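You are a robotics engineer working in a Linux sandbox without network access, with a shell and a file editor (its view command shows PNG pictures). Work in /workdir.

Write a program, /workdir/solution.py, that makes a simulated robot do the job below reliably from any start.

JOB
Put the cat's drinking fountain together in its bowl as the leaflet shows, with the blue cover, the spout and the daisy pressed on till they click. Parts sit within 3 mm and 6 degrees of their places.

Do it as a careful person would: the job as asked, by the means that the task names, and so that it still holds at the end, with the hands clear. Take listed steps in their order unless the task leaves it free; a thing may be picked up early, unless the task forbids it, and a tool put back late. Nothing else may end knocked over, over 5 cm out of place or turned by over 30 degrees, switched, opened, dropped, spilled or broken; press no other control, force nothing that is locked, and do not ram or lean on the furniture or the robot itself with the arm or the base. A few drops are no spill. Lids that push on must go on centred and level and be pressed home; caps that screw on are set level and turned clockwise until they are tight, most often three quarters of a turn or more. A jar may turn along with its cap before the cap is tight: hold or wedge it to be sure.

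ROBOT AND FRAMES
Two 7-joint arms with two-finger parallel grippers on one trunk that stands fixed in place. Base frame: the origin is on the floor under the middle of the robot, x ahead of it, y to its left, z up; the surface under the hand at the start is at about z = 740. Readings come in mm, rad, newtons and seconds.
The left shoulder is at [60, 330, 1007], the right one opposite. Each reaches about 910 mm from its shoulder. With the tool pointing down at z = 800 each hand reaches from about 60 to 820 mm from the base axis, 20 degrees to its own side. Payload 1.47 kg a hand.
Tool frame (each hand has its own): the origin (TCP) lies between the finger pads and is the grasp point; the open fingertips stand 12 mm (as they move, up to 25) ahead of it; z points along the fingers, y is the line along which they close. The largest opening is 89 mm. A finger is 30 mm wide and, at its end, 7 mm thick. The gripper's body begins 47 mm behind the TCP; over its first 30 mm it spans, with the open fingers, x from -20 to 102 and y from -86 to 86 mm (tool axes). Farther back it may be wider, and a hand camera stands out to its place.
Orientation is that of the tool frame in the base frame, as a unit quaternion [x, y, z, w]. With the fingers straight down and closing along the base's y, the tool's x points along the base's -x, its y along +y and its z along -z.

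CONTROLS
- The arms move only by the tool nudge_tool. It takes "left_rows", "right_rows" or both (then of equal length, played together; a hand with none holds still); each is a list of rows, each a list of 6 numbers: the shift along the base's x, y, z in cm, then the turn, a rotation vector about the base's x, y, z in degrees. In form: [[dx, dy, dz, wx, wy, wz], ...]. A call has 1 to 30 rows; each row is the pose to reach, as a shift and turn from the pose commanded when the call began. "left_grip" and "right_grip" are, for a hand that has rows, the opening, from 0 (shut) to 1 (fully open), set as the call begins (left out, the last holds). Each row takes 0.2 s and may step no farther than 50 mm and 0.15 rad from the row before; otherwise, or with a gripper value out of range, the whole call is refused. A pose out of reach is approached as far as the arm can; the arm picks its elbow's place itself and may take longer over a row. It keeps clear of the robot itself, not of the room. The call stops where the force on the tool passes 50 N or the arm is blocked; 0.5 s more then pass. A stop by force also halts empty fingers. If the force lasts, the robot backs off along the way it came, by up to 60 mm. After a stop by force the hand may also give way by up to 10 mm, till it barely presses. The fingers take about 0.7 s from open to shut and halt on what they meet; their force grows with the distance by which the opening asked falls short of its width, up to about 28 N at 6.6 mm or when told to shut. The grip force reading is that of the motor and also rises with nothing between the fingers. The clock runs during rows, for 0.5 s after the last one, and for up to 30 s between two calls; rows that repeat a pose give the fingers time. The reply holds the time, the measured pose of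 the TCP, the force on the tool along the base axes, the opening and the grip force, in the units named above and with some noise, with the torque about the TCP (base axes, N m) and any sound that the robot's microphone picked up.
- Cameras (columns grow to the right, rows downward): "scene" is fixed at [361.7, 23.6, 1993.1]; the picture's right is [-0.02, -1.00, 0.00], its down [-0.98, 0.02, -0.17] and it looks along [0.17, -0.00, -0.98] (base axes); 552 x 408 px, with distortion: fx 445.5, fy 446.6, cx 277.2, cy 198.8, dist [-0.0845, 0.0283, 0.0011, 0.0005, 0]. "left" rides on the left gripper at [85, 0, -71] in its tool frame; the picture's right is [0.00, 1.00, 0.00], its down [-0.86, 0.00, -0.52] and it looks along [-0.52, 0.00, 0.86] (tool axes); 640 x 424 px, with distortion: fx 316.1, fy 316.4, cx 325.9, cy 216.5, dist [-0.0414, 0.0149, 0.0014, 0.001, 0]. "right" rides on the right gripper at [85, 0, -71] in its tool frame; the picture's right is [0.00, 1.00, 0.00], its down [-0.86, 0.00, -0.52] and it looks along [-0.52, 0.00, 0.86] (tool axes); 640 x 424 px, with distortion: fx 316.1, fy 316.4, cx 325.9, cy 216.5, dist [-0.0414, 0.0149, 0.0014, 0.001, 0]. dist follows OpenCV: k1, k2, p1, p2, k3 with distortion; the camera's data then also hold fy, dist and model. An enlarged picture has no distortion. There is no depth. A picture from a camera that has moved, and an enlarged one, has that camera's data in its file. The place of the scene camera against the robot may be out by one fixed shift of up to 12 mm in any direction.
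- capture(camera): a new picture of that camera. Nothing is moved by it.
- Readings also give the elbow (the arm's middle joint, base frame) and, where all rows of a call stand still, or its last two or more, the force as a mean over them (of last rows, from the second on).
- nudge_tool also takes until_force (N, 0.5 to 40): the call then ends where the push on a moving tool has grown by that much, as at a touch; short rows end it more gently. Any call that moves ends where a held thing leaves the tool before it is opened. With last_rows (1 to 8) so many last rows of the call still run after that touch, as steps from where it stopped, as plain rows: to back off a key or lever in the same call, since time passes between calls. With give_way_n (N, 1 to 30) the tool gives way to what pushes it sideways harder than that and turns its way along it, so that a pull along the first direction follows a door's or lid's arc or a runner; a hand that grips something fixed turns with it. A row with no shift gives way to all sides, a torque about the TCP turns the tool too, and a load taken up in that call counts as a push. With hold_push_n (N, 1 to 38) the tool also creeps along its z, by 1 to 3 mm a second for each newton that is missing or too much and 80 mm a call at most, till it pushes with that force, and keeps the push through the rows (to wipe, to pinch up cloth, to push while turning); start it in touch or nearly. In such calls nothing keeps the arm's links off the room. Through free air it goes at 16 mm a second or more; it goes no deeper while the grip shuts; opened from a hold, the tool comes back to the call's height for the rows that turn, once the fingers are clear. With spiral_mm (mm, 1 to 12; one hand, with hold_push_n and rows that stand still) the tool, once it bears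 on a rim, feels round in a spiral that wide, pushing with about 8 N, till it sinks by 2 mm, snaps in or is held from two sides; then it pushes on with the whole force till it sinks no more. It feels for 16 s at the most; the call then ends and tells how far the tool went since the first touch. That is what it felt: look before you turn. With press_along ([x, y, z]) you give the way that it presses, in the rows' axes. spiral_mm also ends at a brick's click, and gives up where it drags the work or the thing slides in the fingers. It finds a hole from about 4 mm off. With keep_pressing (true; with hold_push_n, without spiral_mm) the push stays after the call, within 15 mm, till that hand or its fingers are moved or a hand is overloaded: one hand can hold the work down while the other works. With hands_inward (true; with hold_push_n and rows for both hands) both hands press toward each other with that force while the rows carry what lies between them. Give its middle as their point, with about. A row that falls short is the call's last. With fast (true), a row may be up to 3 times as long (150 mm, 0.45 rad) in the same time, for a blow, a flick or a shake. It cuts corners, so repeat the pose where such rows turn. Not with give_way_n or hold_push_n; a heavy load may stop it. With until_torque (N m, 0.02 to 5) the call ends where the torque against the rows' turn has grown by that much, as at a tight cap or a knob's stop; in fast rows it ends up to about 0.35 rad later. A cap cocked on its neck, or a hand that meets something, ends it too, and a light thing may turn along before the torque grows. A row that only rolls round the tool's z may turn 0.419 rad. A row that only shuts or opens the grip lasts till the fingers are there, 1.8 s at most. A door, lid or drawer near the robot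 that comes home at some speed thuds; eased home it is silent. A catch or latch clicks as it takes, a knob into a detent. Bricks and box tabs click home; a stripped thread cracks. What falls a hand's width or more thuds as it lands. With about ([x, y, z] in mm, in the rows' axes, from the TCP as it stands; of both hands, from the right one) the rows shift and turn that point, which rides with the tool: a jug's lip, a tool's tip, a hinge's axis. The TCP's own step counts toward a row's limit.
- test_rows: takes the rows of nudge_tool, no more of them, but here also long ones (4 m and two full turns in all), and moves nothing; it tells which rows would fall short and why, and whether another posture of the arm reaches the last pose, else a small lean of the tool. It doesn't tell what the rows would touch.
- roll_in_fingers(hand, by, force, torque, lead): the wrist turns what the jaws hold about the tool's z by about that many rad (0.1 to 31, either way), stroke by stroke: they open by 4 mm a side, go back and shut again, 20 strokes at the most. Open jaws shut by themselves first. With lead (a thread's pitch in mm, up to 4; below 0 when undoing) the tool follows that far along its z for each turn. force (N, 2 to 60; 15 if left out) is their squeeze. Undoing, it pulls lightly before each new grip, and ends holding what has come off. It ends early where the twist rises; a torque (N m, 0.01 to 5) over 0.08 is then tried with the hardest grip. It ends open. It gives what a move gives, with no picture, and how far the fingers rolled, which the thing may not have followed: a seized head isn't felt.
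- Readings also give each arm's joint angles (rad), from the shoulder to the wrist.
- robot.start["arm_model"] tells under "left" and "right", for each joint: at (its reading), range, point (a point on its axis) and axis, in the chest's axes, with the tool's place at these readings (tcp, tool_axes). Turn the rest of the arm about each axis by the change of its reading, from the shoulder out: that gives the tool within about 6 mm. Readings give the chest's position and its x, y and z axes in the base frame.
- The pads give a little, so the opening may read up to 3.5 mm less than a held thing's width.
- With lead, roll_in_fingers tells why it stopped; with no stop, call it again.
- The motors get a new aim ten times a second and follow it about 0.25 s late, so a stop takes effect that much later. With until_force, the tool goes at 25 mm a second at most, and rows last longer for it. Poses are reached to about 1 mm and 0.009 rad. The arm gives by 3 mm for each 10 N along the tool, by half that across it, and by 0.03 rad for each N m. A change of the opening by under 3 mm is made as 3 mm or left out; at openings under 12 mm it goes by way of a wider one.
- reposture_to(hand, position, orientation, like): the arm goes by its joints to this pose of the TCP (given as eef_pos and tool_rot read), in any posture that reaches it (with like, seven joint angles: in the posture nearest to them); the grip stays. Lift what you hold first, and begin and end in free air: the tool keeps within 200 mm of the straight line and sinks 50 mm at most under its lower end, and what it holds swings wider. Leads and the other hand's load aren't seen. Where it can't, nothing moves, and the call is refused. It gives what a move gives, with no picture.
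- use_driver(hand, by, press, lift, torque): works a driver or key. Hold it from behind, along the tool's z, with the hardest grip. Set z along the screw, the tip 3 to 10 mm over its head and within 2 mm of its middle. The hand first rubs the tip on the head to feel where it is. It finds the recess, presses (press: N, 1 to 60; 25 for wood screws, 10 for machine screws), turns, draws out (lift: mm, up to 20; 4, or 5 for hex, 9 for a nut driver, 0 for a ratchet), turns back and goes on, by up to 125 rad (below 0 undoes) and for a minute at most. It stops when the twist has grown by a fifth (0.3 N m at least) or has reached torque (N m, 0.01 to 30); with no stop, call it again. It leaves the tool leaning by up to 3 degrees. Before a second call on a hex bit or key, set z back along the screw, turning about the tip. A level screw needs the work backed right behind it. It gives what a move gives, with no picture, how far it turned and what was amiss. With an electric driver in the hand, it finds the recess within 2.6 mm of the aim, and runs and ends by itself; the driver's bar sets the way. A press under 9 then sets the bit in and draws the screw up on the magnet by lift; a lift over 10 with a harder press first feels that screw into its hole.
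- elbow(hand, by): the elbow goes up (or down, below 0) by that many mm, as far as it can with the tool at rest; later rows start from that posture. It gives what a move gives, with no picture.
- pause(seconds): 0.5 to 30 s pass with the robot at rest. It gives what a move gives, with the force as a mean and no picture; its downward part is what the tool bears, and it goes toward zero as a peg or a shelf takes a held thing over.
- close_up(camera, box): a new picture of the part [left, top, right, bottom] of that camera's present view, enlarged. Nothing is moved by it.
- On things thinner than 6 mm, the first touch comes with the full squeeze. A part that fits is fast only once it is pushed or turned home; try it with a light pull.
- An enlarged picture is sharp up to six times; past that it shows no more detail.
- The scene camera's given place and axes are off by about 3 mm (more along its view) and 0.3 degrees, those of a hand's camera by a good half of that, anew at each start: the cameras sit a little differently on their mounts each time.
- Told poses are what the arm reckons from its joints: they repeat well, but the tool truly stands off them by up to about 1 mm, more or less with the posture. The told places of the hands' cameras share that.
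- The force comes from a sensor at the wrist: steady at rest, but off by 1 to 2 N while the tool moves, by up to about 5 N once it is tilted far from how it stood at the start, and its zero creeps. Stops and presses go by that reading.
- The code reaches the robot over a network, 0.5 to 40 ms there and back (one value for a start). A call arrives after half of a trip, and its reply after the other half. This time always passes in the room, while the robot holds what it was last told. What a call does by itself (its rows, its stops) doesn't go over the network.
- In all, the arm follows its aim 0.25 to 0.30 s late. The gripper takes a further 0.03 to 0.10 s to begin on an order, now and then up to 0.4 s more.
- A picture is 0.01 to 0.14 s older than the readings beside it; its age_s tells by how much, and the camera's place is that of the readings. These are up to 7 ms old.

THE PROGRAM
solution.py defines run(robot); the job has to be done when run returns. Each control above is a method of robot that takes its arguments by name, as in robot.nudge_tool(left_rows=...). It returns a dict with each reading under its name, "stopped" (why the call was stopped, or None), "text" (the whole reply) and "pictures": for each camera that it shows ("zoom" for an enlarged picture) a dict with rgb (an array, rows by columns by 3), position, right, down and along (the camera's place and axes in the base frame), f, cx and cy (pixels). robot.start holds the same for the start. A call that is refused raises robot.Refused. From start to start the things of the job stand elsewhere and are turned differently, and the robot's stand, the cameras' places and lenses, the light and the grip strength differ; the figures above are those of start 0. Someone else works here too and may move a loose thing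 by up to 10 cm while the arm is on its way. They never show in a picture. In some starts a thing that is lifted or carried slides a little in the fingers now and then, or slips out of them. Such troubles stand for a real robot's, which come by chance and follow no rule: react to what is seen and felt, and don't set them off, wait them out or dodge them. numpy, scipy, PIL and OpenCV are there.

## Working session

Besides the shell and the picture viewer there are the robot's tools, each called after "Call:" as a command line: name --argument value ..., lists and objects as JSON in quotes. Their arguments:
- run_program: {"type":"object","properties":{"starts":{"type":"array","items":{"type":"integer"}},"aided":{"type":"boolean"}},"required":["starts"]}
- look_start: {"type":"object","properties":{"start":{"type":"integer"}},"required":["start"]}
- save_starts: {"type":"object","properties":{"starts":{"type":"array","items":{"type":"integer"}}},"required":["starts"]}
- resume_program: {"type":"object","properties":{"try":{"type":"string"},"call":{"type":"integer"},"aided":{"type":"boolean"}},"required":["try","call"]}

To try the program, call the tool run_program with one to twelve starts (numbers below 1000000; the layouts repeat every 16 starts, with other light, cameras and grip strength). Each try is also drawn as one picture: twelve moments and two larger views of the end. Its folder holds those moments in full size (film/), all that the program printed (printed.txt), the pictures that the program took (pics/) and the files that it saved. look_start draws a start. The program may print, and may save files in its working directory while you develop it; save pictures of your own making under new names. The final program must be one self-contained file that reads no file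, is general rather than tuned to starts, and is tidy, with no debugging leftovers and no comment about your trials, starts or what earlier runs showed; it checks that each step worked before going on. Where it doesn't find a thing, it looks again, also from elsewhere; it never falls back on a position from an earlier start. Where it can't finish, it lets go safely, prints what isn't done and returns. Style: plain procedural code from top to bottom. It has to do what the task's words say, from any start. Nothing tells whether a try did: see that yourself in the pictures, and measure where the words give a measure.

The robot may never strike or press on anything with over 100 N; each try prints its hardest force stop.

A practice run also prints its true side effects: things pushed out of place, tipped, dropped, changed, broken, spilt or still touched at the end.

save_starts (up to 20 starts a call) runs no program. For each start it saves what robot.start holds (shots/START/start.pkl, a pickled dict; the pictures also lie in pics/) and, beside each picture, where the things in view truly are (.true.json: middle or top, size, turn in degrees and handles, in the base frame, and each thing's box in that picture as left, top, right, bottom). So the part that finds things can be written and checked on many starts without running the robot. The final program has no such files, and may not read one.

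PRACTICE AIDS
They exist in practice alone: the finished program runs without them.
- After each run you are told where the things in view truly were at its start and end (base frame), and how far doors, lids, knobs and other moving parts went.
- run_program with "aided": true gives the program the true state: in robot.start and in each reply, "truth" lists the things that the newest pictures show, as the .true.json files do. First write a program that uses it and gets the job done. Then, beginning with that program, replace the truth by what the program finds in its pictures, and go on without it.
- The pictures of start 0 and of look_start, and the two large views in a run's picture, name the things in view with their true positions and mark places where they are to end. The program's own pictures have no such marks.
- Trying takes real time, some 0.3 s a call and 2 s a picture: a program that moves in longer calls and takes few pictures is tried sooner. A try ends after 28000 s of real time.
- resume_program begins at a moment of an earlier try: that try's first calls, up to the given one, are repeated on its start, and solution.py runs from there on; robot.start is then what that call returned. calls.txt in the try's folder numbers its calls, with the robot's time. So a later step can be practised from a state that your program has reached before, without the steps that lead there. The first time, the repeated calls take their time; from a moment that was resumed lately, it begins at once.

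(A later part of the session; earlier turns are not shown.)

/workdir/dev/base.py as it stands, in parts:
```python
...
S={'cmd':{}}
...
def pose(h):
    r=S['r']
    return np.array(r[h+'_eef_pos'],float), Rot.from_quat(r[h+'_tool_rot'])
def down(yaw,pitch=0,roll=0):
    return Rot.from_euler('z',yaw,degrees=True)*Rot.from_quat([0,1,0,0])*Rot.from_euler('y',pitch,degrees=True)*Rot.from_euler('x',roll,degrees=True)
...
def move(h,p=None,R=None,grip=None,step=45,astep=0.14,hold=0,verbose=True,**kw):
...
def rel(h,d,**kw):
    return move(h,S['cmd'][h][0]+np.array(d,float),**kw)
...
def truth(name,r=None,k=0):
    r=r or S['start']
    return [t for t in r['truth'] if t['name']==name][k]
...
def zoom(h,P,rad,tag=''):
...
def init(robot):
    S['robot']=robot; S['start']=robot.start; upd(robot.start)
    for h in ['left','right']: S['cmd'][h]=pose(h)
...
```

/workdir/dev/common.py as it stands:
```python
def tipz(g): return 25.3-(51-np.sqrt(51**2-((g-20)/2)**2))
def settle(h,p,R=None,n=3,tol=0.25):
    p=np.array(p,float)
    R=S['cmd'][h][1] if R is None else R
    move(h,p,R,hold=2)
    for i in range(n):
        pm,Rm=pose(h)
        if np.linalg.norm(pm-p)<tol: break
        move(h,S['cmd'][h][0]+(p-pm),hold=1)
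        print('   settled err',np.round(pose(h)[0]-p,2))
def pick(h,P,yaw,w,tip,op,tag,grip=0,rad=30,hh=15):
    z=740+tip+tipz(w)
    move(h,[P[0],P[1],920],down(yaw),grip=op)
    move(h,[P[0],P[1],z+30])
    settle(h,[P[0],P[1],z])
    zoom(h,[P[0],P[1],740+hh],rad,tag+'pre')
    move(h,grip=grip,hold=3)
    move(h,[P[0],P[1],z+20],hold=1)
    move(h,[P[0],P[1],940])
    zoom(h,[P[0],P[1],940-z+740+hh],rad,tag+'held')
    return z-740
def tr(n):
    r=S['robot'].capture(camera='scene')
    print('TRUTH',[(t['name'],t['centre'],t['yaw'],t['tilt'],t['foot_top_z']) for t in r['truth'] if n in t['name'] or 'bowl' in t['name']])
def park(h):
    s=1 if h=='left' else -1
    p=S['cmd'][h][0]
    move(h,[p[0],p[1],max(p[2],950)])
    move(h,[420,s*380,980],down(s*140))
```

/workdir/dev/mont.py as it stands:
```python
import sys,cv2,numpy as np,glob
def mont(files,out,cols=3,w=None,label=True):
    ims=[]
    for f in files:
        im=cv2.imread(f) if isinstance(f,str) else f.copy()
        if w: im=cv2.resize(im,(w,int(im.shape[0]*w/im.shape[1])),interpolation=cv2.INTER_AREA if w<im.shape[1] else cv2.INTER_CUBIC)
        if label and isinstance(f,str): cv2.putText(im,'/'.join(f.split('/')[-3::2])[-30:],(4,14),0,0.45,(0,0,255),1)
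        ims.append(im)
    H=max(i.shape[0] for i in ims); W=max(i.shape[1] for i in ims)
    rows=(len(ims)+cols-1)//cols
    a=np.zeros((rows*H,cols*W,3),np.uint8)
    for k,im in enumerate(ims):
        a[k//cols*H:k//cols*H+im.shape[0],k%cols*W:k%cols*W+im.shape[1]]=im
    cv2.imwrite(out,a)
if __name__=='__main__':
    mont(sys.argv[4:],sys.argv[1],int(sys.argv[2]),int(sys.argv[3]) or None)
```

```bash
cd /workdir; cat > dev/e7.py <<'EOF'
def run(robot):
    init(robot)
    r=robot.capture(camera='scene'); 
    u=lambda a: np.array([np.cos(np.radians(a)),np.sin(np.radians(a)),0])
    B=np.array([630,100.,0])
    park('left')
    r=robot.capture(camera='scene'); S['start']=r
    c=lambda n,k=0: np.array(truth(n,k=k)['centre'],float)
    def put(h,R,off,zb,op,tag,xy,rad=90,look=None,hi=940):
        look=B if look is None else look
        move(h,[xy[0],xy[1],hi],R)
        zoom(h,[look[0],look[1],hi-off+10],rad,tag+'high')
        move(h,[xy[0],xy[1],min(hi,zb+off+50)],hold=1,until_force=5)
        move(h,[xy[0],xy[1],zb+off+20],hold=1,until_force=5)
        zoom(h,[look[0],look[1],zb+15],rad,tag+'over')
        move(h,[xy[0],xy[1],zb+off-20],until_force=4,step=3)
        print('BOTTOM at',pose(h)[0][2]-off)
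        move(h,grip=op,hold=3)
        rel(h,[0,0,40],hold=1)
        zoom(h,[look[0],look[1],zb+15],rad,tag+'done')
        move(h,[xy[0],xy[1],940])
        tr(tag)
    f=[t for t in S['start']['truth'] if t['name']=='carbon filter']
    t=[x for x in f if x['centre'][1]<0][0]
    off=pick('right',t['centre'],t['yaw']-180,4,12,20,'filter',rad=85)
    put('right',down(-270),off,802,14,'filter',B+42*u(-90),look=B+42*u(-90))
    # dish by hub
    h='right'
    D=c('drinking dish')
    move(h,[D[0]-30,D[1],900],down(-180),grip=36)
    move(h,[D[0],D[1],800])
    settle(h,[D[0],D[1],775])
    zoom(h,[D[0],D[1],745],30,'hubpre')
    move(h,[D[0],D[1],755],until_force=3,step=2)
    print('tip at',pose(h)[0][2]-tipz(36))
    rel(h,[0,0,0.5])
    move(h,grip=0,hold=3)
    zoom(h,[D[0],D[1],745],30,'hubgrip')
    z0=pose(h)[0][2]
    rel(h,[0,0,20],hold=3)
    zoom(h,[D[0],D[1],765],100,'hubheld')
    tr('dish')
    rel(h,[-40,0,0],hold=3); rel(h,[40,0,0],hold=3)
    tr('dish')
    move(h,[D[0],D[1],z0-5],until_force=3,step=3)
    move(h,grip=36,hold=3)
    rel(h,[0,0,50])
    tr('dish')
    # dish by rim
    a=20
    R=Rot.from_rotvec(-np.radians(17)*u(a+90))*down(-270+a)
    print('toolz',R.apply([0,0,1]))
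    tip=D-91.3*u(a); tip[2]=744
    G=tip-R.apply([0,0,tipz(3)])
    move(h,G-R.apply([0,0,60]),R,grip=20)
    settle(h,G)
    zoom(h,tip,30,'rimpre')
    move(h,grip=0,hold=3)
    zoom(h,tip,30,'rimgrip')
    tr('dish')
    rel(h,[0,0,30],hold=3)
    zoom(h,tip+[0,0,30],100,'rimheld')
    tr('dish')
    off=G[2]-740
    rel(h,[0,0,120],hold=1)
    xy=B+(G-D)
    put(h,R,off,830,16,'dish',xy,hi=930)
    park(h)
    h='left'
    P=c('plastic daisy')
    off=pick(h,P,180,19,21,34,'daisy',rad=35)
    tr('daisy')
    move(h,[630,100,940],down(180))
    zoom(h,[630,100,890],40,'daisyhigh')
    move(h,[630,100,861+off+16],hold=1,until_force=5)
    zoom(h,[630,100,880],40,'daisyover')
    move(h,[630,100,861+off-10],until_force=4,step=3)
    print('BOTTOM at',pose(h)[0][2]-off)
    tr('daisy')
    move(h,[630,100,861+off-25],until_force=20,step=2)
    print('BOTTOM at',pose(h)[0][2]-off)
    tr('daisy')
    move(h,grip=30,hold=3)
    rel(h,[0,0,30],hold=1)
    zoom(h,[630,100,880],40,'daisydone')
    move(h,grip=0,hold=3)
    move(h,[630,100,895],until_force=3,step=3)
    move(h,[630,100,870],until_force=36,step=2)
    rel(h,[0,0,40],hold=1)
    tr('o')
    park(h)
    tr('')
EOF
cat dev/base.py dev/common.py dev/e7.py > solution.py
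```

```text
(no output)
```

Call:
resume_program --try "008_start4" --call 196 --aided true

```text
start 4: the program ran to its end; ended at 350 s after 104 calls; force stops 0; side effects: none; picture: runs/009_start4/film.png
truly, at the start (base frame, mm): cordless pump motor middle [734.0, 254.0, 756.0], turned 92.0 degrees; pump rotor middle [409.0, 125.0, 753.0], turned -124.0 degrees; foam ring middle [374.0, -136.0, 749.0], turned 86.0 degrees; filter tray middle [735.0, 455.0, 753.0], turned -118.0 degrees; carbon filter middle [520.0, 307.0, 752.0], turned 153.0 degrees; carbon filter middle [473.0, -307.0, 752.0], turned 60.0 degrees; drinking dish middle [769.0, -248.0, 748.0], turned 64.0 degrees; rotor cover middle [470.0, 121.0, 753.0], turned -130.0 degrees; riser spout middle [568.0, -74.0, 779.0], turned -117.0 degrees; plastic daisy middle [435.0, -28.0, 754.0], turned -57.0 degrees; fountain bowl middle [630.0, 100.0, 785.0], turned -90.0 degrees
truly, at the end (base frame, mm): filter tray middle [631.0, 99.0, 813.0], turned -90.0 degrees; carbon filter middle [631.0, 142.0, 815.0], turned 90.0 degrees; carbon filter middle [630.0, 57.0, 815.0], turned -90.0 degrees; drinking dish middle [778.0, -244.0, 748.0], turned 63.0 degrees; rotor cover middle [631.0, 99.0, 793.0], turned 43.0 degrees; riser spout middle [631.0, 99.0, 833.0], turned -115.0 degrees; plastic daisy middle [631.0, 99.0, 876.0], turned -47.0 degrees; fountain bowl middle [630.0, 100.0, 785.0], turned -90.0 degrees
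 gf=22.7 stop=stopped in row 11 (left hand): the force on the tool changed by as much as was asked; the commanded pose now lies on the row's line, as far along as the tool got ["stopped in row 11 (left hand): the force on the tool changed by as much as was asked; the commanded pose now lies on the row's line, as far along as the tool got"]
move [630. 100. 870.] err [ 6.9 -4.  44.7] [-0.58 -2.06  0.22] t=346.2 l p=[636.9, 96.0, 914.7] F=[-0.2, -0.1, 4.7] M=[0.04, -0.01, -0.01] gap=0.0 gf=22.8 stop=stopped in row 18 (left hand): the force on the tool changed by as much as was asked; the commanded pose now lies on the row's line, as far along as the tool got ['heard: snap, pop', "stopped in row 18 (left hand): the force on the tool changed by as much as was asked; the commanded pose now lies on the row's line, as far along as the tool got"]
move [636.9  96.  954.7] err [-0.8  0.2 -2.7] [ 0.    0.11 -0.11] t=347.4 l p=[636.1, 96.2, 952.0] F=[0.1, -0.1, -0.2] M=[0.02, 0.01, 0.0] gap=0.0 gf=22.7 stop=None []
TRUTH [('cordless pump motor', [631.0, 99.0, 764.0], 90.0, 0, [748.0, 781.0]), ('foam ring', [631.0, 99.0, 787.0], 86.0, 0, [778.0, 796.0]), ('carbon filter', [631.0, 142.0, 815.0], 90.0, 0, [803.0, 827.0]), ('carbon filter', [630.0, 57.0, 815.0], -90.0, 0, [803.0, 827.0]), ('rotor cover', [631.0, 99.0, 793.0], 43.0, 0, [779.0, 806.0]), ('riser spout', [631.0, 99.0, 833.0], -115.0, 0, [794.0, 873.0]), ('fountain bowl', [630.0, 100.0, 785.0], -90.0, 0, [740.0, 830.0])]
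move [636.9  96.  954.7] err [-0.8  0.1 -2.6] [ 0.    0.11 -0.  ] t=348.1 l p=[636.1, 96.1, 952.1] F=[0.1, -0.2, 0.0] M=[0.04, 0.01, -0.01] gap=0.0 gf=22.4 stop=None []
move [420. 380. 980.] err [-1.5  0.1 -2.3] [ 0.11 -0.04  0.01] t=350.3 l p=[418.5, 380.1, 977.7] F=[0.1, -0.1, 0.2] M=[0.02, 0.04, -0.02] gap=0.0 gf=22.4 stop=None []
TRUTH [('cordless pump motor', [631.0, 99.0, 764.0], 90.0, 0, [748.0, 781.0]), ('foam ring', [631.0, 99.0, 787.0], 86.0, 0, [778.0, 796.0]), ('filter tray', [631.0, 99.0, 813.0], -90.0, 0, [800.0, 826.0]), ('carbon filter', [631.0, 142.0, 815.0], 90.0, 0, [803.0, 827.0]), ('carbon filter', [630.0, 57.0, 815.0], -90.0, 0, [803.0, 827.0]), ('drinking dish', [778.0, -244.0, 748.0], 63.0, 0, [740.0, 756.0]), ('rotor cover', [631.0, 99.0, 793.0], 43.0, 0, [779.0, 806.0]), ('riser spout', [631.0, 99.0, 833.0], -115.0, 0, [794.0, 872.0]), ('plastic daisy', [631.0, 99.0, 876.0], -47.0, 0, [862.0, 890.0]), ('fountain bowl', [630.0, 100.0, 785.0], -90.0, 0, [740.0, 830.0])]
```

```bash
cd /workdir; cut -c1-330 runs/009_start4/printed.txt | sed -n '20,200p' | sed 's/stopped in row \([0-9]*\).*/STOP\1/' | cut -c1-260; ls runs/009_start4
```

```text
move [629.6  58.  839.4] err [ 0.  -0.1  0. ] [0. 0. 0.] t=260.1 r p=[629.6, 57.9, 839.4] F=[0.1, -0.2, -0.3] M=[0.02, 0.01, 0.0] gap=13.9 gf=0.0 stop=None []
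move [629.6  58.  879.4] err [-0.3 -0.2  0.1] [0. 0. 0.] t=261.2 r p=[629.3, 57.8, 879.5] F=[0.1, 0.1, 0.0] M=[-0.03, 0.02, 0.0] gap=13.9 gf=0.2 stop=None []
move [630.  58. 940.] err [-0.3 -0.9  0. ] [0. 0. 0.] t=262.1 r p=[629.7, 57.1, 940.0] F=[0.1, 0.3, -0.5] M=[-0.05, 0.02, -0.01] gap=13.9 gf=0.1 stop=None []
TRUTH [('filter tray', [631.0, 100.0, 813.0], -90.0, 0, [800.0, 826.0]), ('carbon filter', [631.0, 142.0, 815.0], 90.0, 0, [803.0, 827.0]), ('carbon filter', [630.0, 57.0, 815.0], -90.0, 0, [803.0, 827.0]), ('fountain bowl', [630.0, 100.0, 785.0], -90.0, 0, [7
move [ 739. -248.  900.] err [ 0.  -0.7 -0.2] [-0.11  0.34 -0.23] t=265.3 r p=[739.0, -248.7, 899.8] F=[0.3, 0.1, -0.2] M=[-0.03, 0.04, 0.0] gap=36.0 gf=0.0 stop=None []
move [ 769. -248.  800.] err [0.7 0.1 3.5] [-0.11  0.   -0.23] t=266.5 r p=[769.7, -247.9, 803.5] F=[0.4, 0.4, 1.2] M=[-0.06, 0.03, -0.01] gap=36.0 gf=0.2 stop=None []
move [ 769. -248.  775.] err [-0.4 -0.6 -0.2] [-0.11  0.34 -0.34] t=267.6 r p=[768.6, -248.6, 774.8] F=[0.3, 0.5, 0.0] M=[-0.08, 0.04, 0.0] gap=36.0 gf=0.1 stop=None []
move [ 769.4 -247.4  775.2] err [ 0.1 -0.4 -0.7] [-0.11  0.34 -0.34] t=268.6 r p=[769.5, -247.8, 774.5] F=[-0.1, 0.1, -0.1] M=[-0.02, -0.02, -0.01] gap=36.0 gf=0.1 stop=None []
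   settled err [ 0.5  0.2 -0.5]
move [ 768.9 -247.6  775.7] err [ 0.4 -0.1  0.4] [-0.11  0.23 -0.34] t=269.6 r p=[769.3, -247.7, 776.1] F=[0.2, -0.1, -0.2] M=[0.01, 0.02, 0.0] gap=36.0 gf=0.0 stop=None []
   settled err [0.3 0.3 1.1]
move [ 768.6 -247.9  774.6] err [-0.2 -0.2  0. ] [-0.11  0.34 -0.34] t=270.5 r p=[768.4, -248.1, 774.6] F=[0.0, 0.3, -0.1] M=[-0.05, 0.0, 0.0] gap=36.0 gf=0.2 stop=None []
   settled err [-0.6 -0.1 -0.4]
move [ 769. -248.  755.] err [-0.4  0.  12.7] [-0.11  0.34 -0.34] t=272.1 r p=[768.6, -248.0, 767.7] F=[0.2, -0.2, 0.5] M=[0.02, 0.03, 0.0] gap=36.0 gf=0.0 stop=STOP5
tip at 743.0313589621479
move [ 768.6 -248.   768.2] err [ 0.   0.  -0.4] [0. 0. 0.] t=272.9 r p=[768.6, -248.0, 767.8] F=[0.4, 0.0, 0.1] M=[0.0, 0.06, -0.01] gap=36.0 gf=0.1 stop=None []
move [ 768.6 -248.   768.2] err [ 0.1  0.3 -0.3] [0.   0.   0.34] t=274.7 r p=[768.7, -247.7, 767.9] F=[0.2, 0.0, -0.1] M=[-0.01, 0.03, 0.0] gap=0.0 gf=23.0 stop=None []
move [ 768.6 -248.   788.2] err [ 0.1 -0.8 -0.2] [0.   0.   0.34] t=276.1 r p=[768.7, -248.8, 788.0] F=[0.5, 0.4, -0.3] M=[-0.07, 0.07, 0.0] gap=0.0 gf=22.9 stop=None []
TRUTH [('drinking dish', [769.0, -249.0, 748.0], 64.0, 0, [740.0, 756.0]), ('fountain bowl', [630.0, 100.0, 785.0], -90.0, 0, [740.0, 830.0])]
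move [ 728.6 -248.   788.2] err [ 0.  -0.2  0. ] [ 0.   -0.11  0.23] t=277.5 r p=[728.6, -248.2, 788.2] F=[0.2, 0.0, -0.1] M=[0.0, 0.03, 0.0] gap=0.0 gf=22.8 stop=None []
move [ 768.6 -248.   788.2] err [-0.1 -0.4 -0.4] [0.   0.   0.34] t=278.9 r p=[768.5, -248.4, 787.8] F=[0.1, 0.1, -0.1] M=[-0.02, 0.01, 0.0] gap=0.0 gf=23.2 stop=None []
TRUTH [('drinking dish', [769.0, -249.0, 748.0], 64.0, 0, [740.0, 756.0]), ('fountain bowl', [630.0, 100.0, 785.0], -90.0, 0, [740.0, 830.0])]
move [ 769.  -248.   762.9] err [-0.1 -0.6  4.9] [ 0.   -0.11  0.23] t=281.4 r p=[768.9, -248.6, 767.8] F=[0.6, -0.3, 0.4] M=[-0.01, 0.04, -0.01] gap=0.0 gf=21.9 stop=STOP9
move [ 768.9 -248.6  767.8] err [0.  0.  0.2] [0. 0. 0.] t=283.2 r p=[768.9, -248.6, 768.0] F=[0.2, 0.2, 0.5] M=[-0.09, 0.03, 0.0] gap=36.0 gf=0.0 stop=None []
move [ 768.9 -248.6  817.8] err [ 0.6  0.2 -0.1] [0. 0. 0.] t=284.2 r p=[769.5, -248.4, 817.7] F=[0.1, 0.4, 0.3] M=[-0.07, 0.0, 0.0] gap=36.0 gf=0.1 stop=None []
TRUTH [('drinking dish', [770.0, -247.0, 748.0], 64.0, 0, [740.0, 756.0]), ('fountain bowl', [630.0, 100.0, 785.0], -90.0, 0, [740.0, 830.0])]
toolz [ 0.27473953  0.09999701 -0.95630476]
move [ 660.  -287.7  824.9] err [ 0.  -0.5  0.2] [-0.09 -0.11 -0.  ] t=286.8 r p=[660.0, -288.2, 825.1] F=[1.0, 0.9, 0.1] M=[-0.13, 0.14, -0.03] gap=20.1 gf=0.1 stop=None []
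move [ 676.5 -281.7  767.5] err [ 0.3 -0.2  1.4] [-0.11 -0.12  0.16] t=288.1 r p=[676.8, -281.9, 768.9] F=[-0.1, -0.1, 3.5] M=[-0.06, 0.27, -0.01] gap=20.1 gf=0.5 stop=None []
move [ 676.1 -281.5  766.1] err [ 0.7 -0.4  2.8] [-0.11 -0.12  0.16] t=289.1 r p=[676.8, -281.9, 768.9] F=[-1.0, -0.5, 5.7] M=[-0.04, 0.27, 0.03] gap=20.1 gf=0.8 stop=None []
   settled err [ 0.35 -0.21  1.39]
move [ 675.8 -281.3  764.7] err [ 1.  -0.6  4.2] [-0.11 -0.12  0.16] t=290.0 r p=[676.8, -281.9, 768.9] F=[-1.7, -0.2, 7.3] M=[-0.08, 0.33, 0.01] gap=20.1 gf=0.4 stop=None []
   settled err [ 0.35 -0.21  1.39]
move [ 675.4 -281.   763.3] err [ 1.5 -0.9  5.6] [-0.11 -0.12  0.16] t=291.0 r p=[676.9, -281.9, 768.9] F=[-3.6, -0.4, 10.5] M=[-0.07, 0.37, 0.0] gap=20.5 gf=1.3 stop=None []
   settled err [ 0.45 -0.21  1.39]
move [ 675.4 -281.   763.3] err [ 2.5 -0.1  4. ] [ 0.05 -0.51  0.09] t=292.8 r p=[677.9, -281.1, 767.3] F=[-0.7, 0.6, 8.0] M=[-0.13, 0.16, 0.01] gap=4.7 gf=26.6 stop=None []
TRUTH [('drinking dish', [769.0, -248.0, 748.0], 64.0, 0, [740.0, 756.0]), ('fountain bowl', [630.0, 100.0, 785.0], -90.0, 0, [740.0, 830.0])]
move [ 675.4 -281.   793.3] err [ 0.4  0.3 -0.3] [-0.13  0.05  0.07] t=294.2 r p=[675.8, -280.7, 793.0] F=[1.1, 0.8, -1.4] M=[-0.17, 0.29, -0.02] gap=4.7 gf=26.7 stop=None []
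TRUTH [('drinking dish', [767.0, -248.0, 766.0], 64.0, 5, [747.0, 785.0]), ('fountain bowl', [630.0, 100.0, 785.0], -90.0, 0, [740.0, 830.0])]
move [ 675.4 -281.   913.3] err [ 0.3 -0.2  0.7] [-0.2  -0.47  0.06] t=295.7 r p=[675.7, -281.2, 914.0] F=[0.8, 0.5, 0.2] M=[-0.08, 0.14, -0.01] gap=0.0 gf=20.8 stop=STOP4
move [537.5  66.3 930. ] err [ 0.2 -1.4  0.6] [ 0.24 -0.04 -0.05] t=298.9 r p=[537.7, 64.9, 930.6] F=[0.9, 0.6, 0.2] M=[-0.1, 0.14, -0.02] gap=0.0 gf=21.5 stop=None []
move [537.5  66.3 907.5] err [-0.4  0.1  0.3] [ 0.23 -0.06  0.05] t=301.3 r p=[537.1, 66.4, 907.8] F=[0.7, 0.8, 0.3] M=[-0.13, 0.11, -0.02] gap=0.0 gf=21.7 stop=None []
move [537.5  66.3 877.5] err [-0.4 -0.1 -0.2] [ 0.24 -0.04 -0.05] t=303.3 r p=[537.1, 66.2, 877.3] F=[1.1, 0.8, 0.4] M=[-0.13, 0.17, -0.03] gap=0.0 gf=21.2 stop=None []
move [537.5  66.3 837.5] err [-0.1 -0.  15.6] [ 0.21  0.11 -0.04] t=306.0 r p=[537.4, 66.3, 853.1] F=[1.1, 0.9, 0.6] M=[-0.16, 0.17, -0.02] gap=0.0 gf=21.2 stop=STOP11
BOTTOM at 825.5876427457531
move [537.4  66.3 853.1] err [0.1 0.  0. ] [ 0.02 -0.17  0.09] t=307.6 r p=[537.5, 66.3, 853.1] F=[1.0, 0.5, 0.1] M=[-0.1, 0.15, -0.01] gap=16.1 gf=0.1 stop=None []
move [537.4  66.3 893.1] err [ 0.5 -0.2  0.3] [ 0.02 -0.17  0.09] t=308.7 r p=[537.9, 66.1, 893.4] F=[0.9, 0.9, 0.5] M=[-0.15, 0.15, -0.02] gap=16.1 gf=0.1 stop=None []
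move [537.5  66.3 940. ] err [-0.2 -0.4 -0.2] [ 0.02 -0.17  0.09] t=309.7 r p=[537.3, 65.9, 939.8] F=[0.8, 0.6, 0.2] M=[-0.13, 0.14, -0.02] gap=16.1 gf=0.1 stop=None []
TRUTH [('drinking dish', [778.0, -244.0, 748.0], 63.0, 0, [740.0, 756.0]), ('fountain bowl', [630.0, 100.0, 785.0], -90.0, 0, [740.0, 830.0])]
move [537.5  66.3 950. ] err [-0.1 -0.3  0. ] [ 0.02 -0.17  0.09] t=310.5 r p=[537.4, 66.0, 950.0] F=[1.1, 0.9, -0.1] M=[-0.14, 0.15, -0.03] gap=16.1 gf=0.1 stop=None []
move [ 420. -380.  980.] err [-0.4 -0.2  0.3] [ 0.29 -0.14  0.24] t=313.8 r p=[419.6, -380.2, 980.3] F=[0.0, 0.2, 0.1] M=[-0.03, 0.0, -0.01] gap=16.1 gf=0.0 stop=None []
move [435. -28. 920.] err [ 0.   0.5 -0.2] [ 0.34 -0.   -0.11] t=317.2 l p=[435.0, -27.5, 919.8] F=[0.1, -0.2, -0.3] M=[0.03, 0.02, 0.0] gap=34.1 gf=0.1 stop=None []
move [435.  -28.  816.3] err [-0.1  0.8  0.8] [ 0.34  0.11 -0.23] t=318.3 l p=[434.9, -27.2, 817.1] F=[0.1, -0.1, 0.2] M=[0.0, 0.0, 0.0] gap=34.1 gf=0.0 stop=None []
move [435.  -28.  786.3] err [0.4 0.6 0.7] [ 0.34 -0.   -0.11] t=320.3 l p=[435.4, -27.4, 787.0] F=[0.0, -0.2, -0.3] M=[0.02, 0.01, -0.01] gap=34.1 gf=0.1 stop=None []
move [434.6 -28.6 785.6] err [-0.1  0.3  0.7] [ 0.34 -0.   -0.11] t=321.2 l p=[434.5, -28.3, 786.3] F=[0.0, -0.3, 1.1] M=[-0.02, 0.02, -0.01] gap=34.1 gf=0.2 stop=None []
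   settled err [-0.5 -0.3  0. ]
move [435.1 -28.3 785.6] err [0.6 0.1 0.8] [ 0.34 -0.   -0.11] t=322.2 l p=[435.7, -28.2, 786.4] F=[0.0, -0.1, 1.0] M=[0.06, 0.01, -0.01] gap=34.1 gf=0.5 stop=None []
   settled err [ 0.7 -0.2  0.1]
move [434.4 -28.1 785.5] err [-0.2 -0.2  1.4] [ 0.34 -0.   -0.11] t=323.1 l p=[434.2, -28.3, 786.9] F=[0.0, -0.1, 0.6] M=[0.03, 0.04, -0.01] gap=34.1 gf=0.0 stop=None []
   settled err [-0.8 -0.3  0.6]
move [434.4 -28.1 785.5] err [ 0.5 -0.4  1.7] [ 0.23 -0.   -0.23] t=324.9 l p=[434.9, -28.5, 787.2] F=[-0.5, -0.2, 3.6] M=[0.02, 0.0, 0.0] gap=15.2 gf=27.8 stop=None []
move [435.  -28.  806.3] err [-0.2  0.3  0.2] [ 0.34 -0.   -0.23] t=325.9 l p=[434.8, -27.7, 806.5] F=[0.1, -0.2, -0.1] M=[0.05, 0.02, -0.02] gap=14.9 gf=28.0 stop=None []
move [435. -28. 940.] err [0.  0.2 0.3] [ 0.34 -0.   -0.11] t=327.1 l p=[435.0, -27.8, 940.3] F=[0.0, -0.3, -0.6] M=[0.05, 0.01, 0.0] gap=14.9 gf=27.7 stop=None []
TRUTH [('plastic daisy', [435.0, -26.0, 907.0], -57.0, 0, [893.0, 921.0]), ('fountain bowl', [630.0, 100.0, 785.0], -90.0, 0, [740.0, 830.0])]
move [630. 100. 940.] err [0.1 0.6 0.2] [ 0.34 -0.   -0.23] t=329.0 l p=[630.1, 100.6, 940.2] F=[0.3, 0.0, -0.4] M=[0.01, 0.04, -0.01] gap=14.9 gf=27.6 stop=None []
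move [630.  100.  923.3] err [0.1 0.3 0.5] [ 0.34 -0.   -0.23] t=330.5 l p=[630.1, 100.3, 923.8] F=[0.2, -0.1, -0.3] M=[0.02, 0.03, -0.01] gap=19.5 gf=28.4 stop=None []
move [630.  100.  897.3] err [ 0.7 -0.6 12.7] [ 0.23 -0.   -0.23] t=332.5 l p=[630.7, 99.4, 910.0] F=[0.2, -0.1, 0.4] M=[0.0, 0.04, -0.01] gap=19.5 gf=28.1 stop=STOP7
BOTTOM at 863.7024510392902
TRUTH [('plastic daisy', [631.0, 100.0, 877.0], -57.0, 0, [862.0, 891.0]), ('fountain bowl', [630.0, 100.0, 785.0], -90.0, 0, [740.0, 830.0])]
move [630.  100.  882.3] err [ 2.1 -1.5 27.8] [-0.12 -0.46 -0.  ] t=335.1 l p=[632.1, 98.5, 910.1] F=[-0.9, 0.5, 2.5] M=[0.05, 0.09, -0.01] gap=19.5 gf=27.8 stop=STOP10
BOTTOM at 863.8024510392902
TRUTH [('plastic daisy', [633.0, 99.0, 877.0], -57.0, 0, [863.0, 891.0]), ('fountain bowl', [630.0, 100.0, 785.0], -90.0, 0, [740.0, 830.0])]
move [632.1  98.5 910.1] err [ 0.1  0.1 -0.5] [-0.11  0.   -0.  ] t=336.6 l p=[632.2, 98.6, 909.6] F=[-0.2, -0.4, 1.3] M=[-0.02, 0.04, 0.0] gap=29.4 gf=0.1 stop=None []
move [632.1  98.5 940.1] err [ 0.2 -0.1 -1.2] [0. 0. 0.] t=337.6 l p=[632.3, 98.4, 938.9] F=[0.1, -0.3, -0.2] M=[0.04, 0.02, 0.0] gap=29.4 gf=0.0 stop=None []
move [632.1  98.5 940.1] err [ 0.1  0.1 -0.8] [0. 0. 0.] t=339.4 l p=[632.2, 98.6, 939.3] F=[0.0, -0.1, 0.0] M=[0.01, 0.0, -0.01] gap=0.0 gf=22.8 stop=None []
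move [630. 100. 895.] err [ 2.1 -0.7 19.7] [0. 0. 0.] t=342.2 l p=[632.1, 99.3, 914.7] F=[-0.1, -0.3, 0.8] M=[0.04, 0.0, -0.01] gap=0.0 gf=22.7 stop=STOP11
move [630. 100. 870.] err [ 6.9 -4.  44.7] [-0.58 -2.06  0.22] t=346.2 l p=[636.9, 96.0, 914.7] F=[-0.2, -0.1, 4.7] M=[0.04, -0.01, -0.01] gap=0.0 gf=22.8 stop=STOP18
move [636.9  96.  954.7] err [-0.8  0.2 -2.7] [ 0.    0.11 -0.11] t=347.4 l p=[636.1, 96.2, 952.0] F=[0.1, -0.1, -0.2] M=[0.02, 0.01, 0.0] gap=0.0 gf=22.7 stop=None []
TRUTH [('cordless pump motor', [631.0, 99.0, 764.0], 90.0, 0, [748.0, 781.0]), ('foam ring', [631.0, 99.0, 787.0], 86.0, 0, [778.0, 796.0]), ('carbon filter', [631.0, 142.0, 815.0], 90.0, 0, [803.0, 827.0]), ('carbon filter', [630.0, 57.0, 815.0], -90.0, 0, [8
move [636.9  96.  954.7] err [-0.8  0.1 -2.6] [ 0.    0.11 -0.  ] t=348.1 l p=[636.1, 96.1, 952.1] F=[0.1, -0.2, 0.0] M=[0.04, 0.01, -0.01] gap=0.0 gf=22.4 stop=None []
move [420. 380. 980.] err [-1.5  0.1 -2.3] [ 0.11 -0.04  0.01] t=350.3 l p=[418.5, 380.1, 977.7] F=[0.1, -0.1, 0.2] M=[0.02, 0.04, -0.02] gap=0.0 gf=22.4 stop=None []
TRUTH [('cordless pump motor', [631.0, 99.0, 764.0], 90.0, 0, [748.0, 781.0]), ('foam ring', [631.0, 99.0, 787.0], 86.0, 0, [778.0, 796.0]), ('filter tray', [631.0, 99.0, 813.0], -90.0, 0, [800.0, 826.0]), ('carbon filter', [631.0, 142.0, 815.0], 90.0, 0, [803
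calls.txt
film
film.png
pics
printed.txt
solution.py
z01_filterpre.json
z01_filterpre.png
z02_filterheld.json
z02_filterheld.png
z03_filterhigh.json
z03_filterhigh.png
z04_filterover.json
z04_filterover.png
z05_filterdone.json
z05_filterdone.png
z06_hubpre.json
z06_hubpre.png
z07_hubgrip.json
z07_hubgrip.png
z08_hubheld.json
z08_hubheld.png
z09_rimpre.json
z09_rimpre.png
z10_rimgrip.json
z10_rimgrip.png
z11_rimheld.json
z11_rimheld.png
z12_dishhigh.json
z12_dishhigh.png
z13_dishover.json
z13_dishover.png
z14_dishdone.json
z14_dishdone.png
z15_daisypre.json
z15_daisypre.png
z16_daisyheld.json
z16_daisyheld.png
z17_daisyhigh.json
z17_daisyhigh.png
z18_daisyover.json
z18_daisyover.png
z19_daisydone.json
z19_daisydone.png
```

```bash
cd /workdir/runs/009_start4; python3 ../../dev/mont.py /tmp/m.png 3 600 z06*.png z07*.png z09*.png z10*.png z11*.png z15*.png z16*.png z18*.png z19*.png; grep -n "STOP\|left the tool" printed.txt | cut -c1-400 | head; sed -n 1,19p printed.txt | cut -c1-220
```

```text
59:move [ 675.4 -281.   913.3] err [ 0.3 -0.2  0.7] [-0.2  -0.47  0.06] t=295.7 r p=[675.7, -281.2, 914.0] F=[0.8, 0.5, 0.2] M=[-0.08, 0.14, -0.01] gap=0.0 gf=20.8 stop=stopped in row 4 (right hand): the held thing left the tool; the commanded pose is now the measured one ['heard: thud', 'stopped in row 4 (right hand): the held thing left the tool; the commanded pose is now the measured one']
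move [629.1 141.5 950. ] err [0.  0.2 0.9] [-0.08 -0.08  0.  ] t=232.4 l p=[629.1, 141.7, 950.9] F=[0.0, -0.2, -0.2] M=[0.03, 0.01, -0.02] gap=13.9 gf=0.1 stop=None []
move [420. 380. 980.] err [-1.1  0.6 -0.1] [ 0.11 -0.04  0.01] t=234.6 l p=[418.9, 380.6, 979.9] F=[0.0, -0.1, 0.0] M=[0.03, 0.02, -0.02] gap=13.9 gf=0.1 stop=None []
move [ 473. -307.  920.] err [-0.9 -1.1 -0.4] [ 0.31 -0.08  0.1 ] t=236.6 r p=[472.1, -308.1, 919.6] F=[0.4, 0.5, 0.0] M=[-0.08, 0.07, -0.01] gap=19.5 gf=0.0 stop=None []
move [ 473.  -307.   806.7] err [-1.1 -0.9 -0.4] [0.1  0.06 0.1 ] t=237.7 r p=[471.9, -307.9, 806.3] F=[0.4, 0.4, 0.0] M=[-0.06, 0.06, 0.01] gap=19.5 gf=0.0 stop=None []
move [ 473.  -307.   776.7] err [-0.6 -0.7  0.3] [-0.   0.   0.1] t=239.7 r p=[472.4, -307.7, 777.0] F=[0.2, 0.2, 0.0] M=[-0.03, 0.03, 0.0] gap=19.5 gf=0.1 stop=None []
move [ 473.6 -306.3  776.3] err [-0.7 -0.5 -0.1] [-0.   0.   0.1] t=240.6 r p=[472.9, -306.8, 776.2] F=[0.3, -0.2, 0.4] M=[-0.01, 0.04, 0.0] gap=19.5 gf=0.2 stop=None []
   settled err [-0.1   0.2  -0.47]
move [ 473.7 -306.5  776.8] err [-0.7 -0.4  0.5] [-0.   0.   0.1] t=241.6 r p=[473.0, -306.9, 777.3] F=[0.6, 0.2, 0.0] M=[-0.03, 0.09, -0.01] gap=19.5 gf=0.1 stop=None []
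   settled err [0.   0.1  0.63]
move [ 473.7 -306.6  776.2] err [-0.8 -0.4  0.2] [-0.   0.   0.1] t=242.6 r p=[472.9, -307.0, 776.4] F=[0.0, 0.2, 0.0] M=[-0.04, 0.0, -0.01] gap=19.5 gf=0.1 stop=None []
   settled err [-0.1   0.   -0.27]
move [ 473.7 -306.6  776.2] err [-0.9 -0.4  0.1] [-0.   0.   0.1] t=244.3 r p=[472.8, -307.0, 776.3] F=[0.1, 0.3, -0.3] M=[-0.05, 0.02, -0.01] gap=4.7 gf=25.8 stop=None []
move [ 473.  -307.   796.7] err [-0.7  0.2 -0.3] [-0.   0.   0.1] t=245.3 r p=[472.3, -306.8, 796.4] F=[0.3, 0.4, -0.4] M=[-0.06, 0.04, -0.01] gap=4.7 gf=26.0 stop=None []
move [ 473. -307.  940.] err [-1.1 -1.2 -0.1] [0.1  0.06 0.1 ] t=246.7 r p=[471.9, -308.2, 939.9] F=[0.4, 0.0, -0.6] M=[-0.01, 0.05, 0.0] gap=4.7 gf=26.3 stop=None []
move [630.  58. 940.] err [-0.4 -0.3 -0.6] [-0.24  0.08 -0.08] t=251.2 r p=[629.6, 57.7, 939.4] F=[0.2, 0.1, -0.7] M=[-0.03, 0.03, -0.01] gap=4.7 gf=26.3 stop=None []
move [630.   58.  888.7] err [-0.8 -0.3 -0.2] [-0.08  0.08 -0.  ] t=254.1 r p=[629.2, 57.7, 888.5] F=[0.1, 0.2, -0.7] M=[-0.04, 0.01, 0.0] gap=4.7 gf=26.5 stop=None []
move [630.   58.  858.7] err [-0.5 -0.7  0.3] [-0.08  0.08 -0.  ] t=256.0 r p=[629.5, 57.3, 859.0] F=[0.1, 0.3, -0.4] M=[-0.04, 0.02, 0.0] gap=4.7 gf=26.2 stop=None []
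move [630.   58.  818.7] err [-0.4  0.  20.7] [-0.16 -0.   -0.  ] t=258.5 r p=[629.6, 58.0, 839.4] F=[0.2, 0.1, 0.5] M=[-0.01, -0.01, -0.01] gap=4.7 gf=26.3 stop=stopped in row 10 (right hand): the force on the tool chan
BOTTOM at 802.7313589621479
```

View /tmp/m.png

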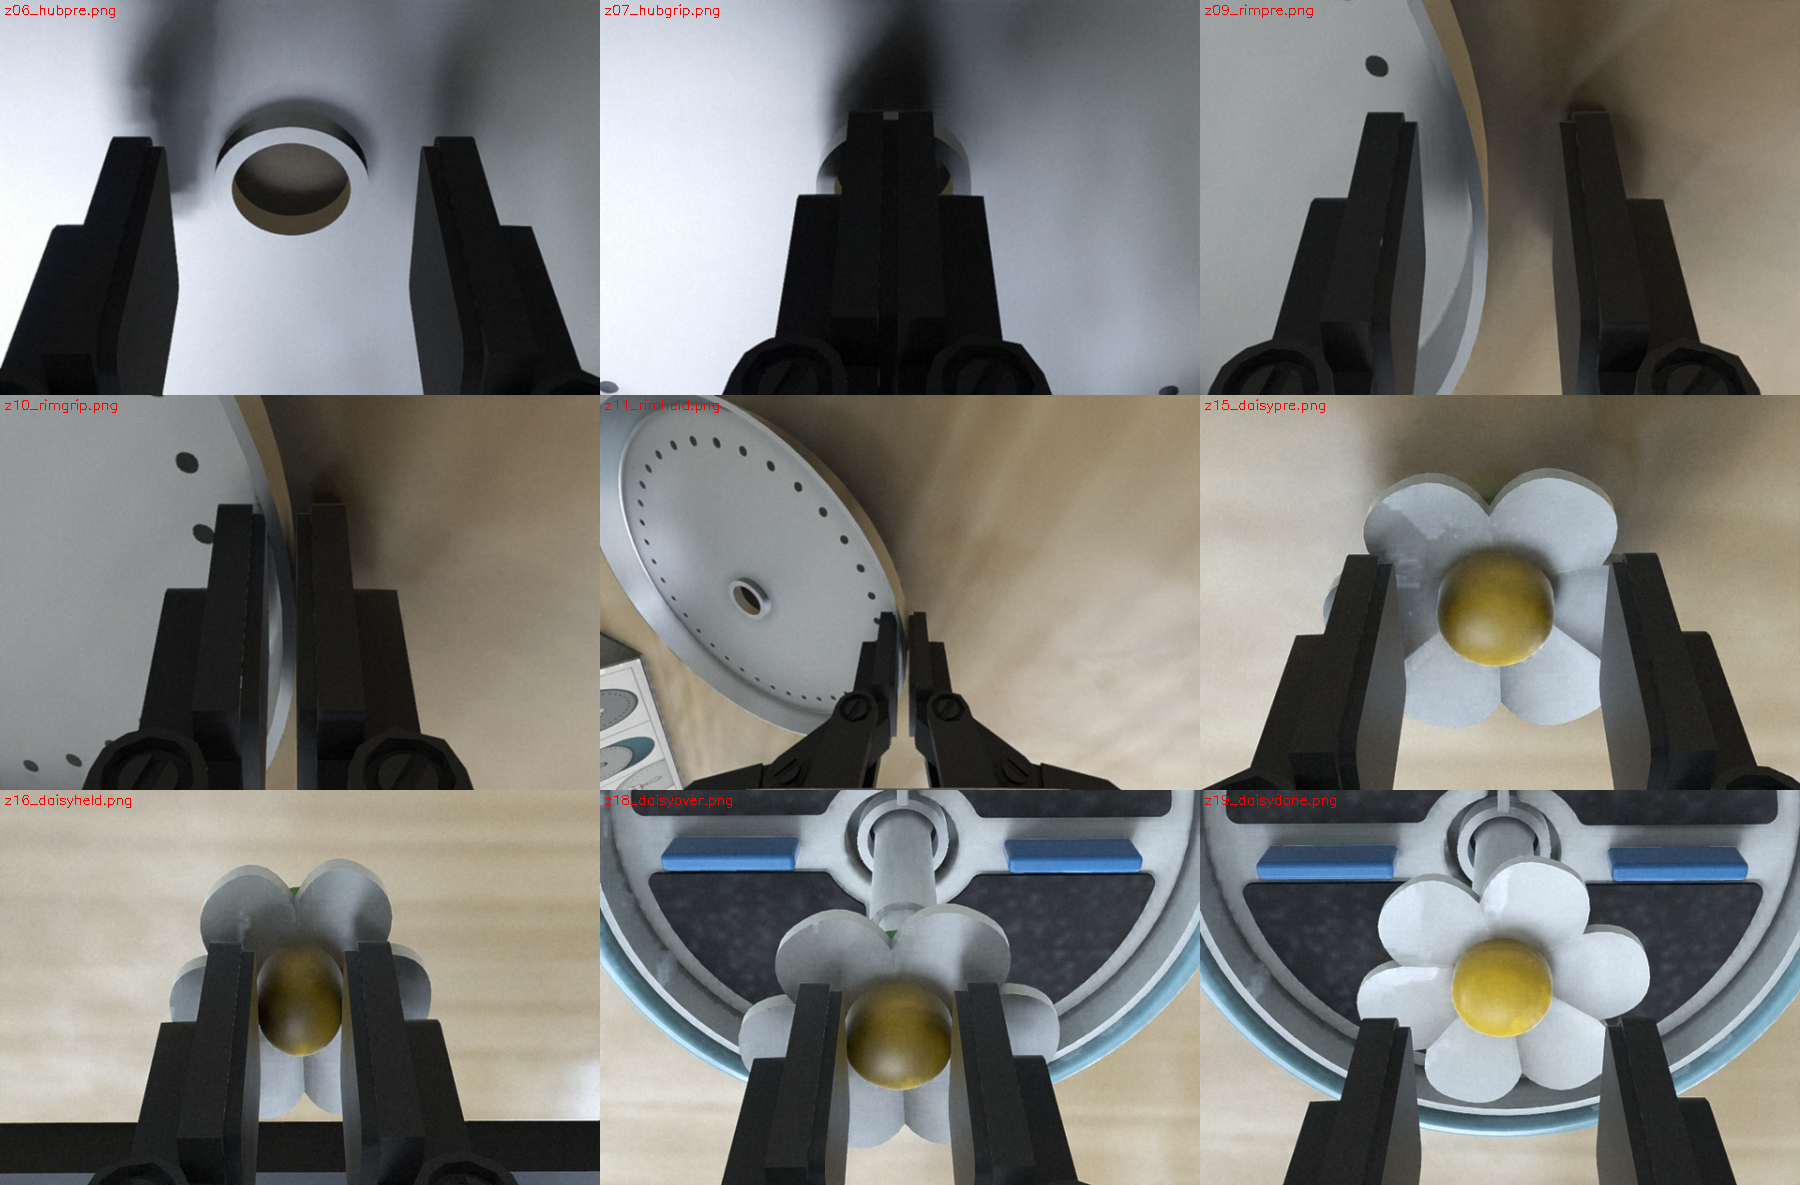

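```bash
cd /workdir; grep TRUTH runs/008_start4/printed.txt | head -2; cat > dev/e8.py <<'EOF'
def run(robot):
    init(robot)
    u=lambda a: np.array([np.cos(np.radians(a)),np.sin(np.radians(a)),0])
    park('left'); park('right')
    h='right'
    def dish():
        r=robot.capture(camera='scene')
        t=[x for x in r['truth'] if 'dish' in x['name']][0]
        print('DISH',t['centre'],t['tilt'],t['foot_top_z'],'gap',r[h+'_finger_gap'])
        return np.array(t['centre'],float)
    for roll in [22,28,12]:
        D=dish()
        a=np.degrees(np.arctan2(D[1]+330,D[0]-60))
        R=Rot.from_rotvec(-np.radians(roll)*u(a+90))*down(-270+a)
        tip=D-90.5*u(a); tip[2]=743
        G=tip-R.apply([0,0,tipz(12)])
        move(h,G-R.apply([0,0,130]),R,grip=13)
        move(h,G-R.apply([0,0,25]),R,hold=1)
        move(h,G+R.apply([0,0,4]),until_force=3,step=3)
        print('ROLL',roll,'tip',pose(h)[0]+R.apply([0,0,tipz(12)])-tip)
        move(h,grip=0,hold=2)
        move(h,G+R.apply([0,0,4]),until_force=3,step=2)
        print('ROLL',roll,'tip',pose(h)[0]+R.apply([0,0,tipz(4)])-tip)
        z0=pose(h)[0][2]
        dish()
        rel(h,[0,0,30],step=5,hold=2)
        dish()
        zoom(h,tip+[0,0,30],100,'rimheld')
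        rel(h,[0,0,20],step=10,hold=2)
        robot.pause(seconds=5)
        dish()
        rel(h,[-50,0,0],step=20,hold=2); rel(h,[50,0,0],step=20,hold=2)
        dish()
        rel(h,[0,0,80],step=40,hold=2)
        dish()
        rel(h,[0,0,-100],step=20,hold=2)
        dish()
        rel(h,[0,0,-35],step=3,until_force=3)
        move(h,grip=14,hold=2)
        rel(h,-R.apply([0,0,100]))
        park(h)
EOF
cat dev/base.py dev/common.py dev/e8.py > solution.py
```

```text
TRUTH [('cordless pump motor', [631.0, 99.0, 764.0], 90.0, 0, [748.0, 781.0]), ('pump rotor', [630.0, 100.0, 775.0], -9.0, 0, [762.0, 788.0]), ('foam ring', [631.0, 99.0, 787.0], 86.0, 0, [778.0, 796.0]), ('carbon filter', [520.0, 307.0, 752.0], 153.0, 0, [740.0, 764.0]), ('carbon filter', [473.0, -307.0, 752.0], 60.0, 0, [740.0, 764.0]), ('rotor cover', [631.0, 99.0, 792.0], 41.0, 0, [778.0, 805.0]), ('riser spout', [631.0, 99.0, 832.0], -117.0, 0, [793.0, 871.0]), ('fountain bowl', [630.0, 100.0, 785.0], -90.0, 0, [740.0, 830.0])]
TRUTH [('filter tray', [631.0, 100.0, 813.0], -90.0, 0, [800.0, 826.0]), ('fountain bowl', [630.0, 100.0, 785.0], -90.0, 0, [740.0, 830.0])]
```

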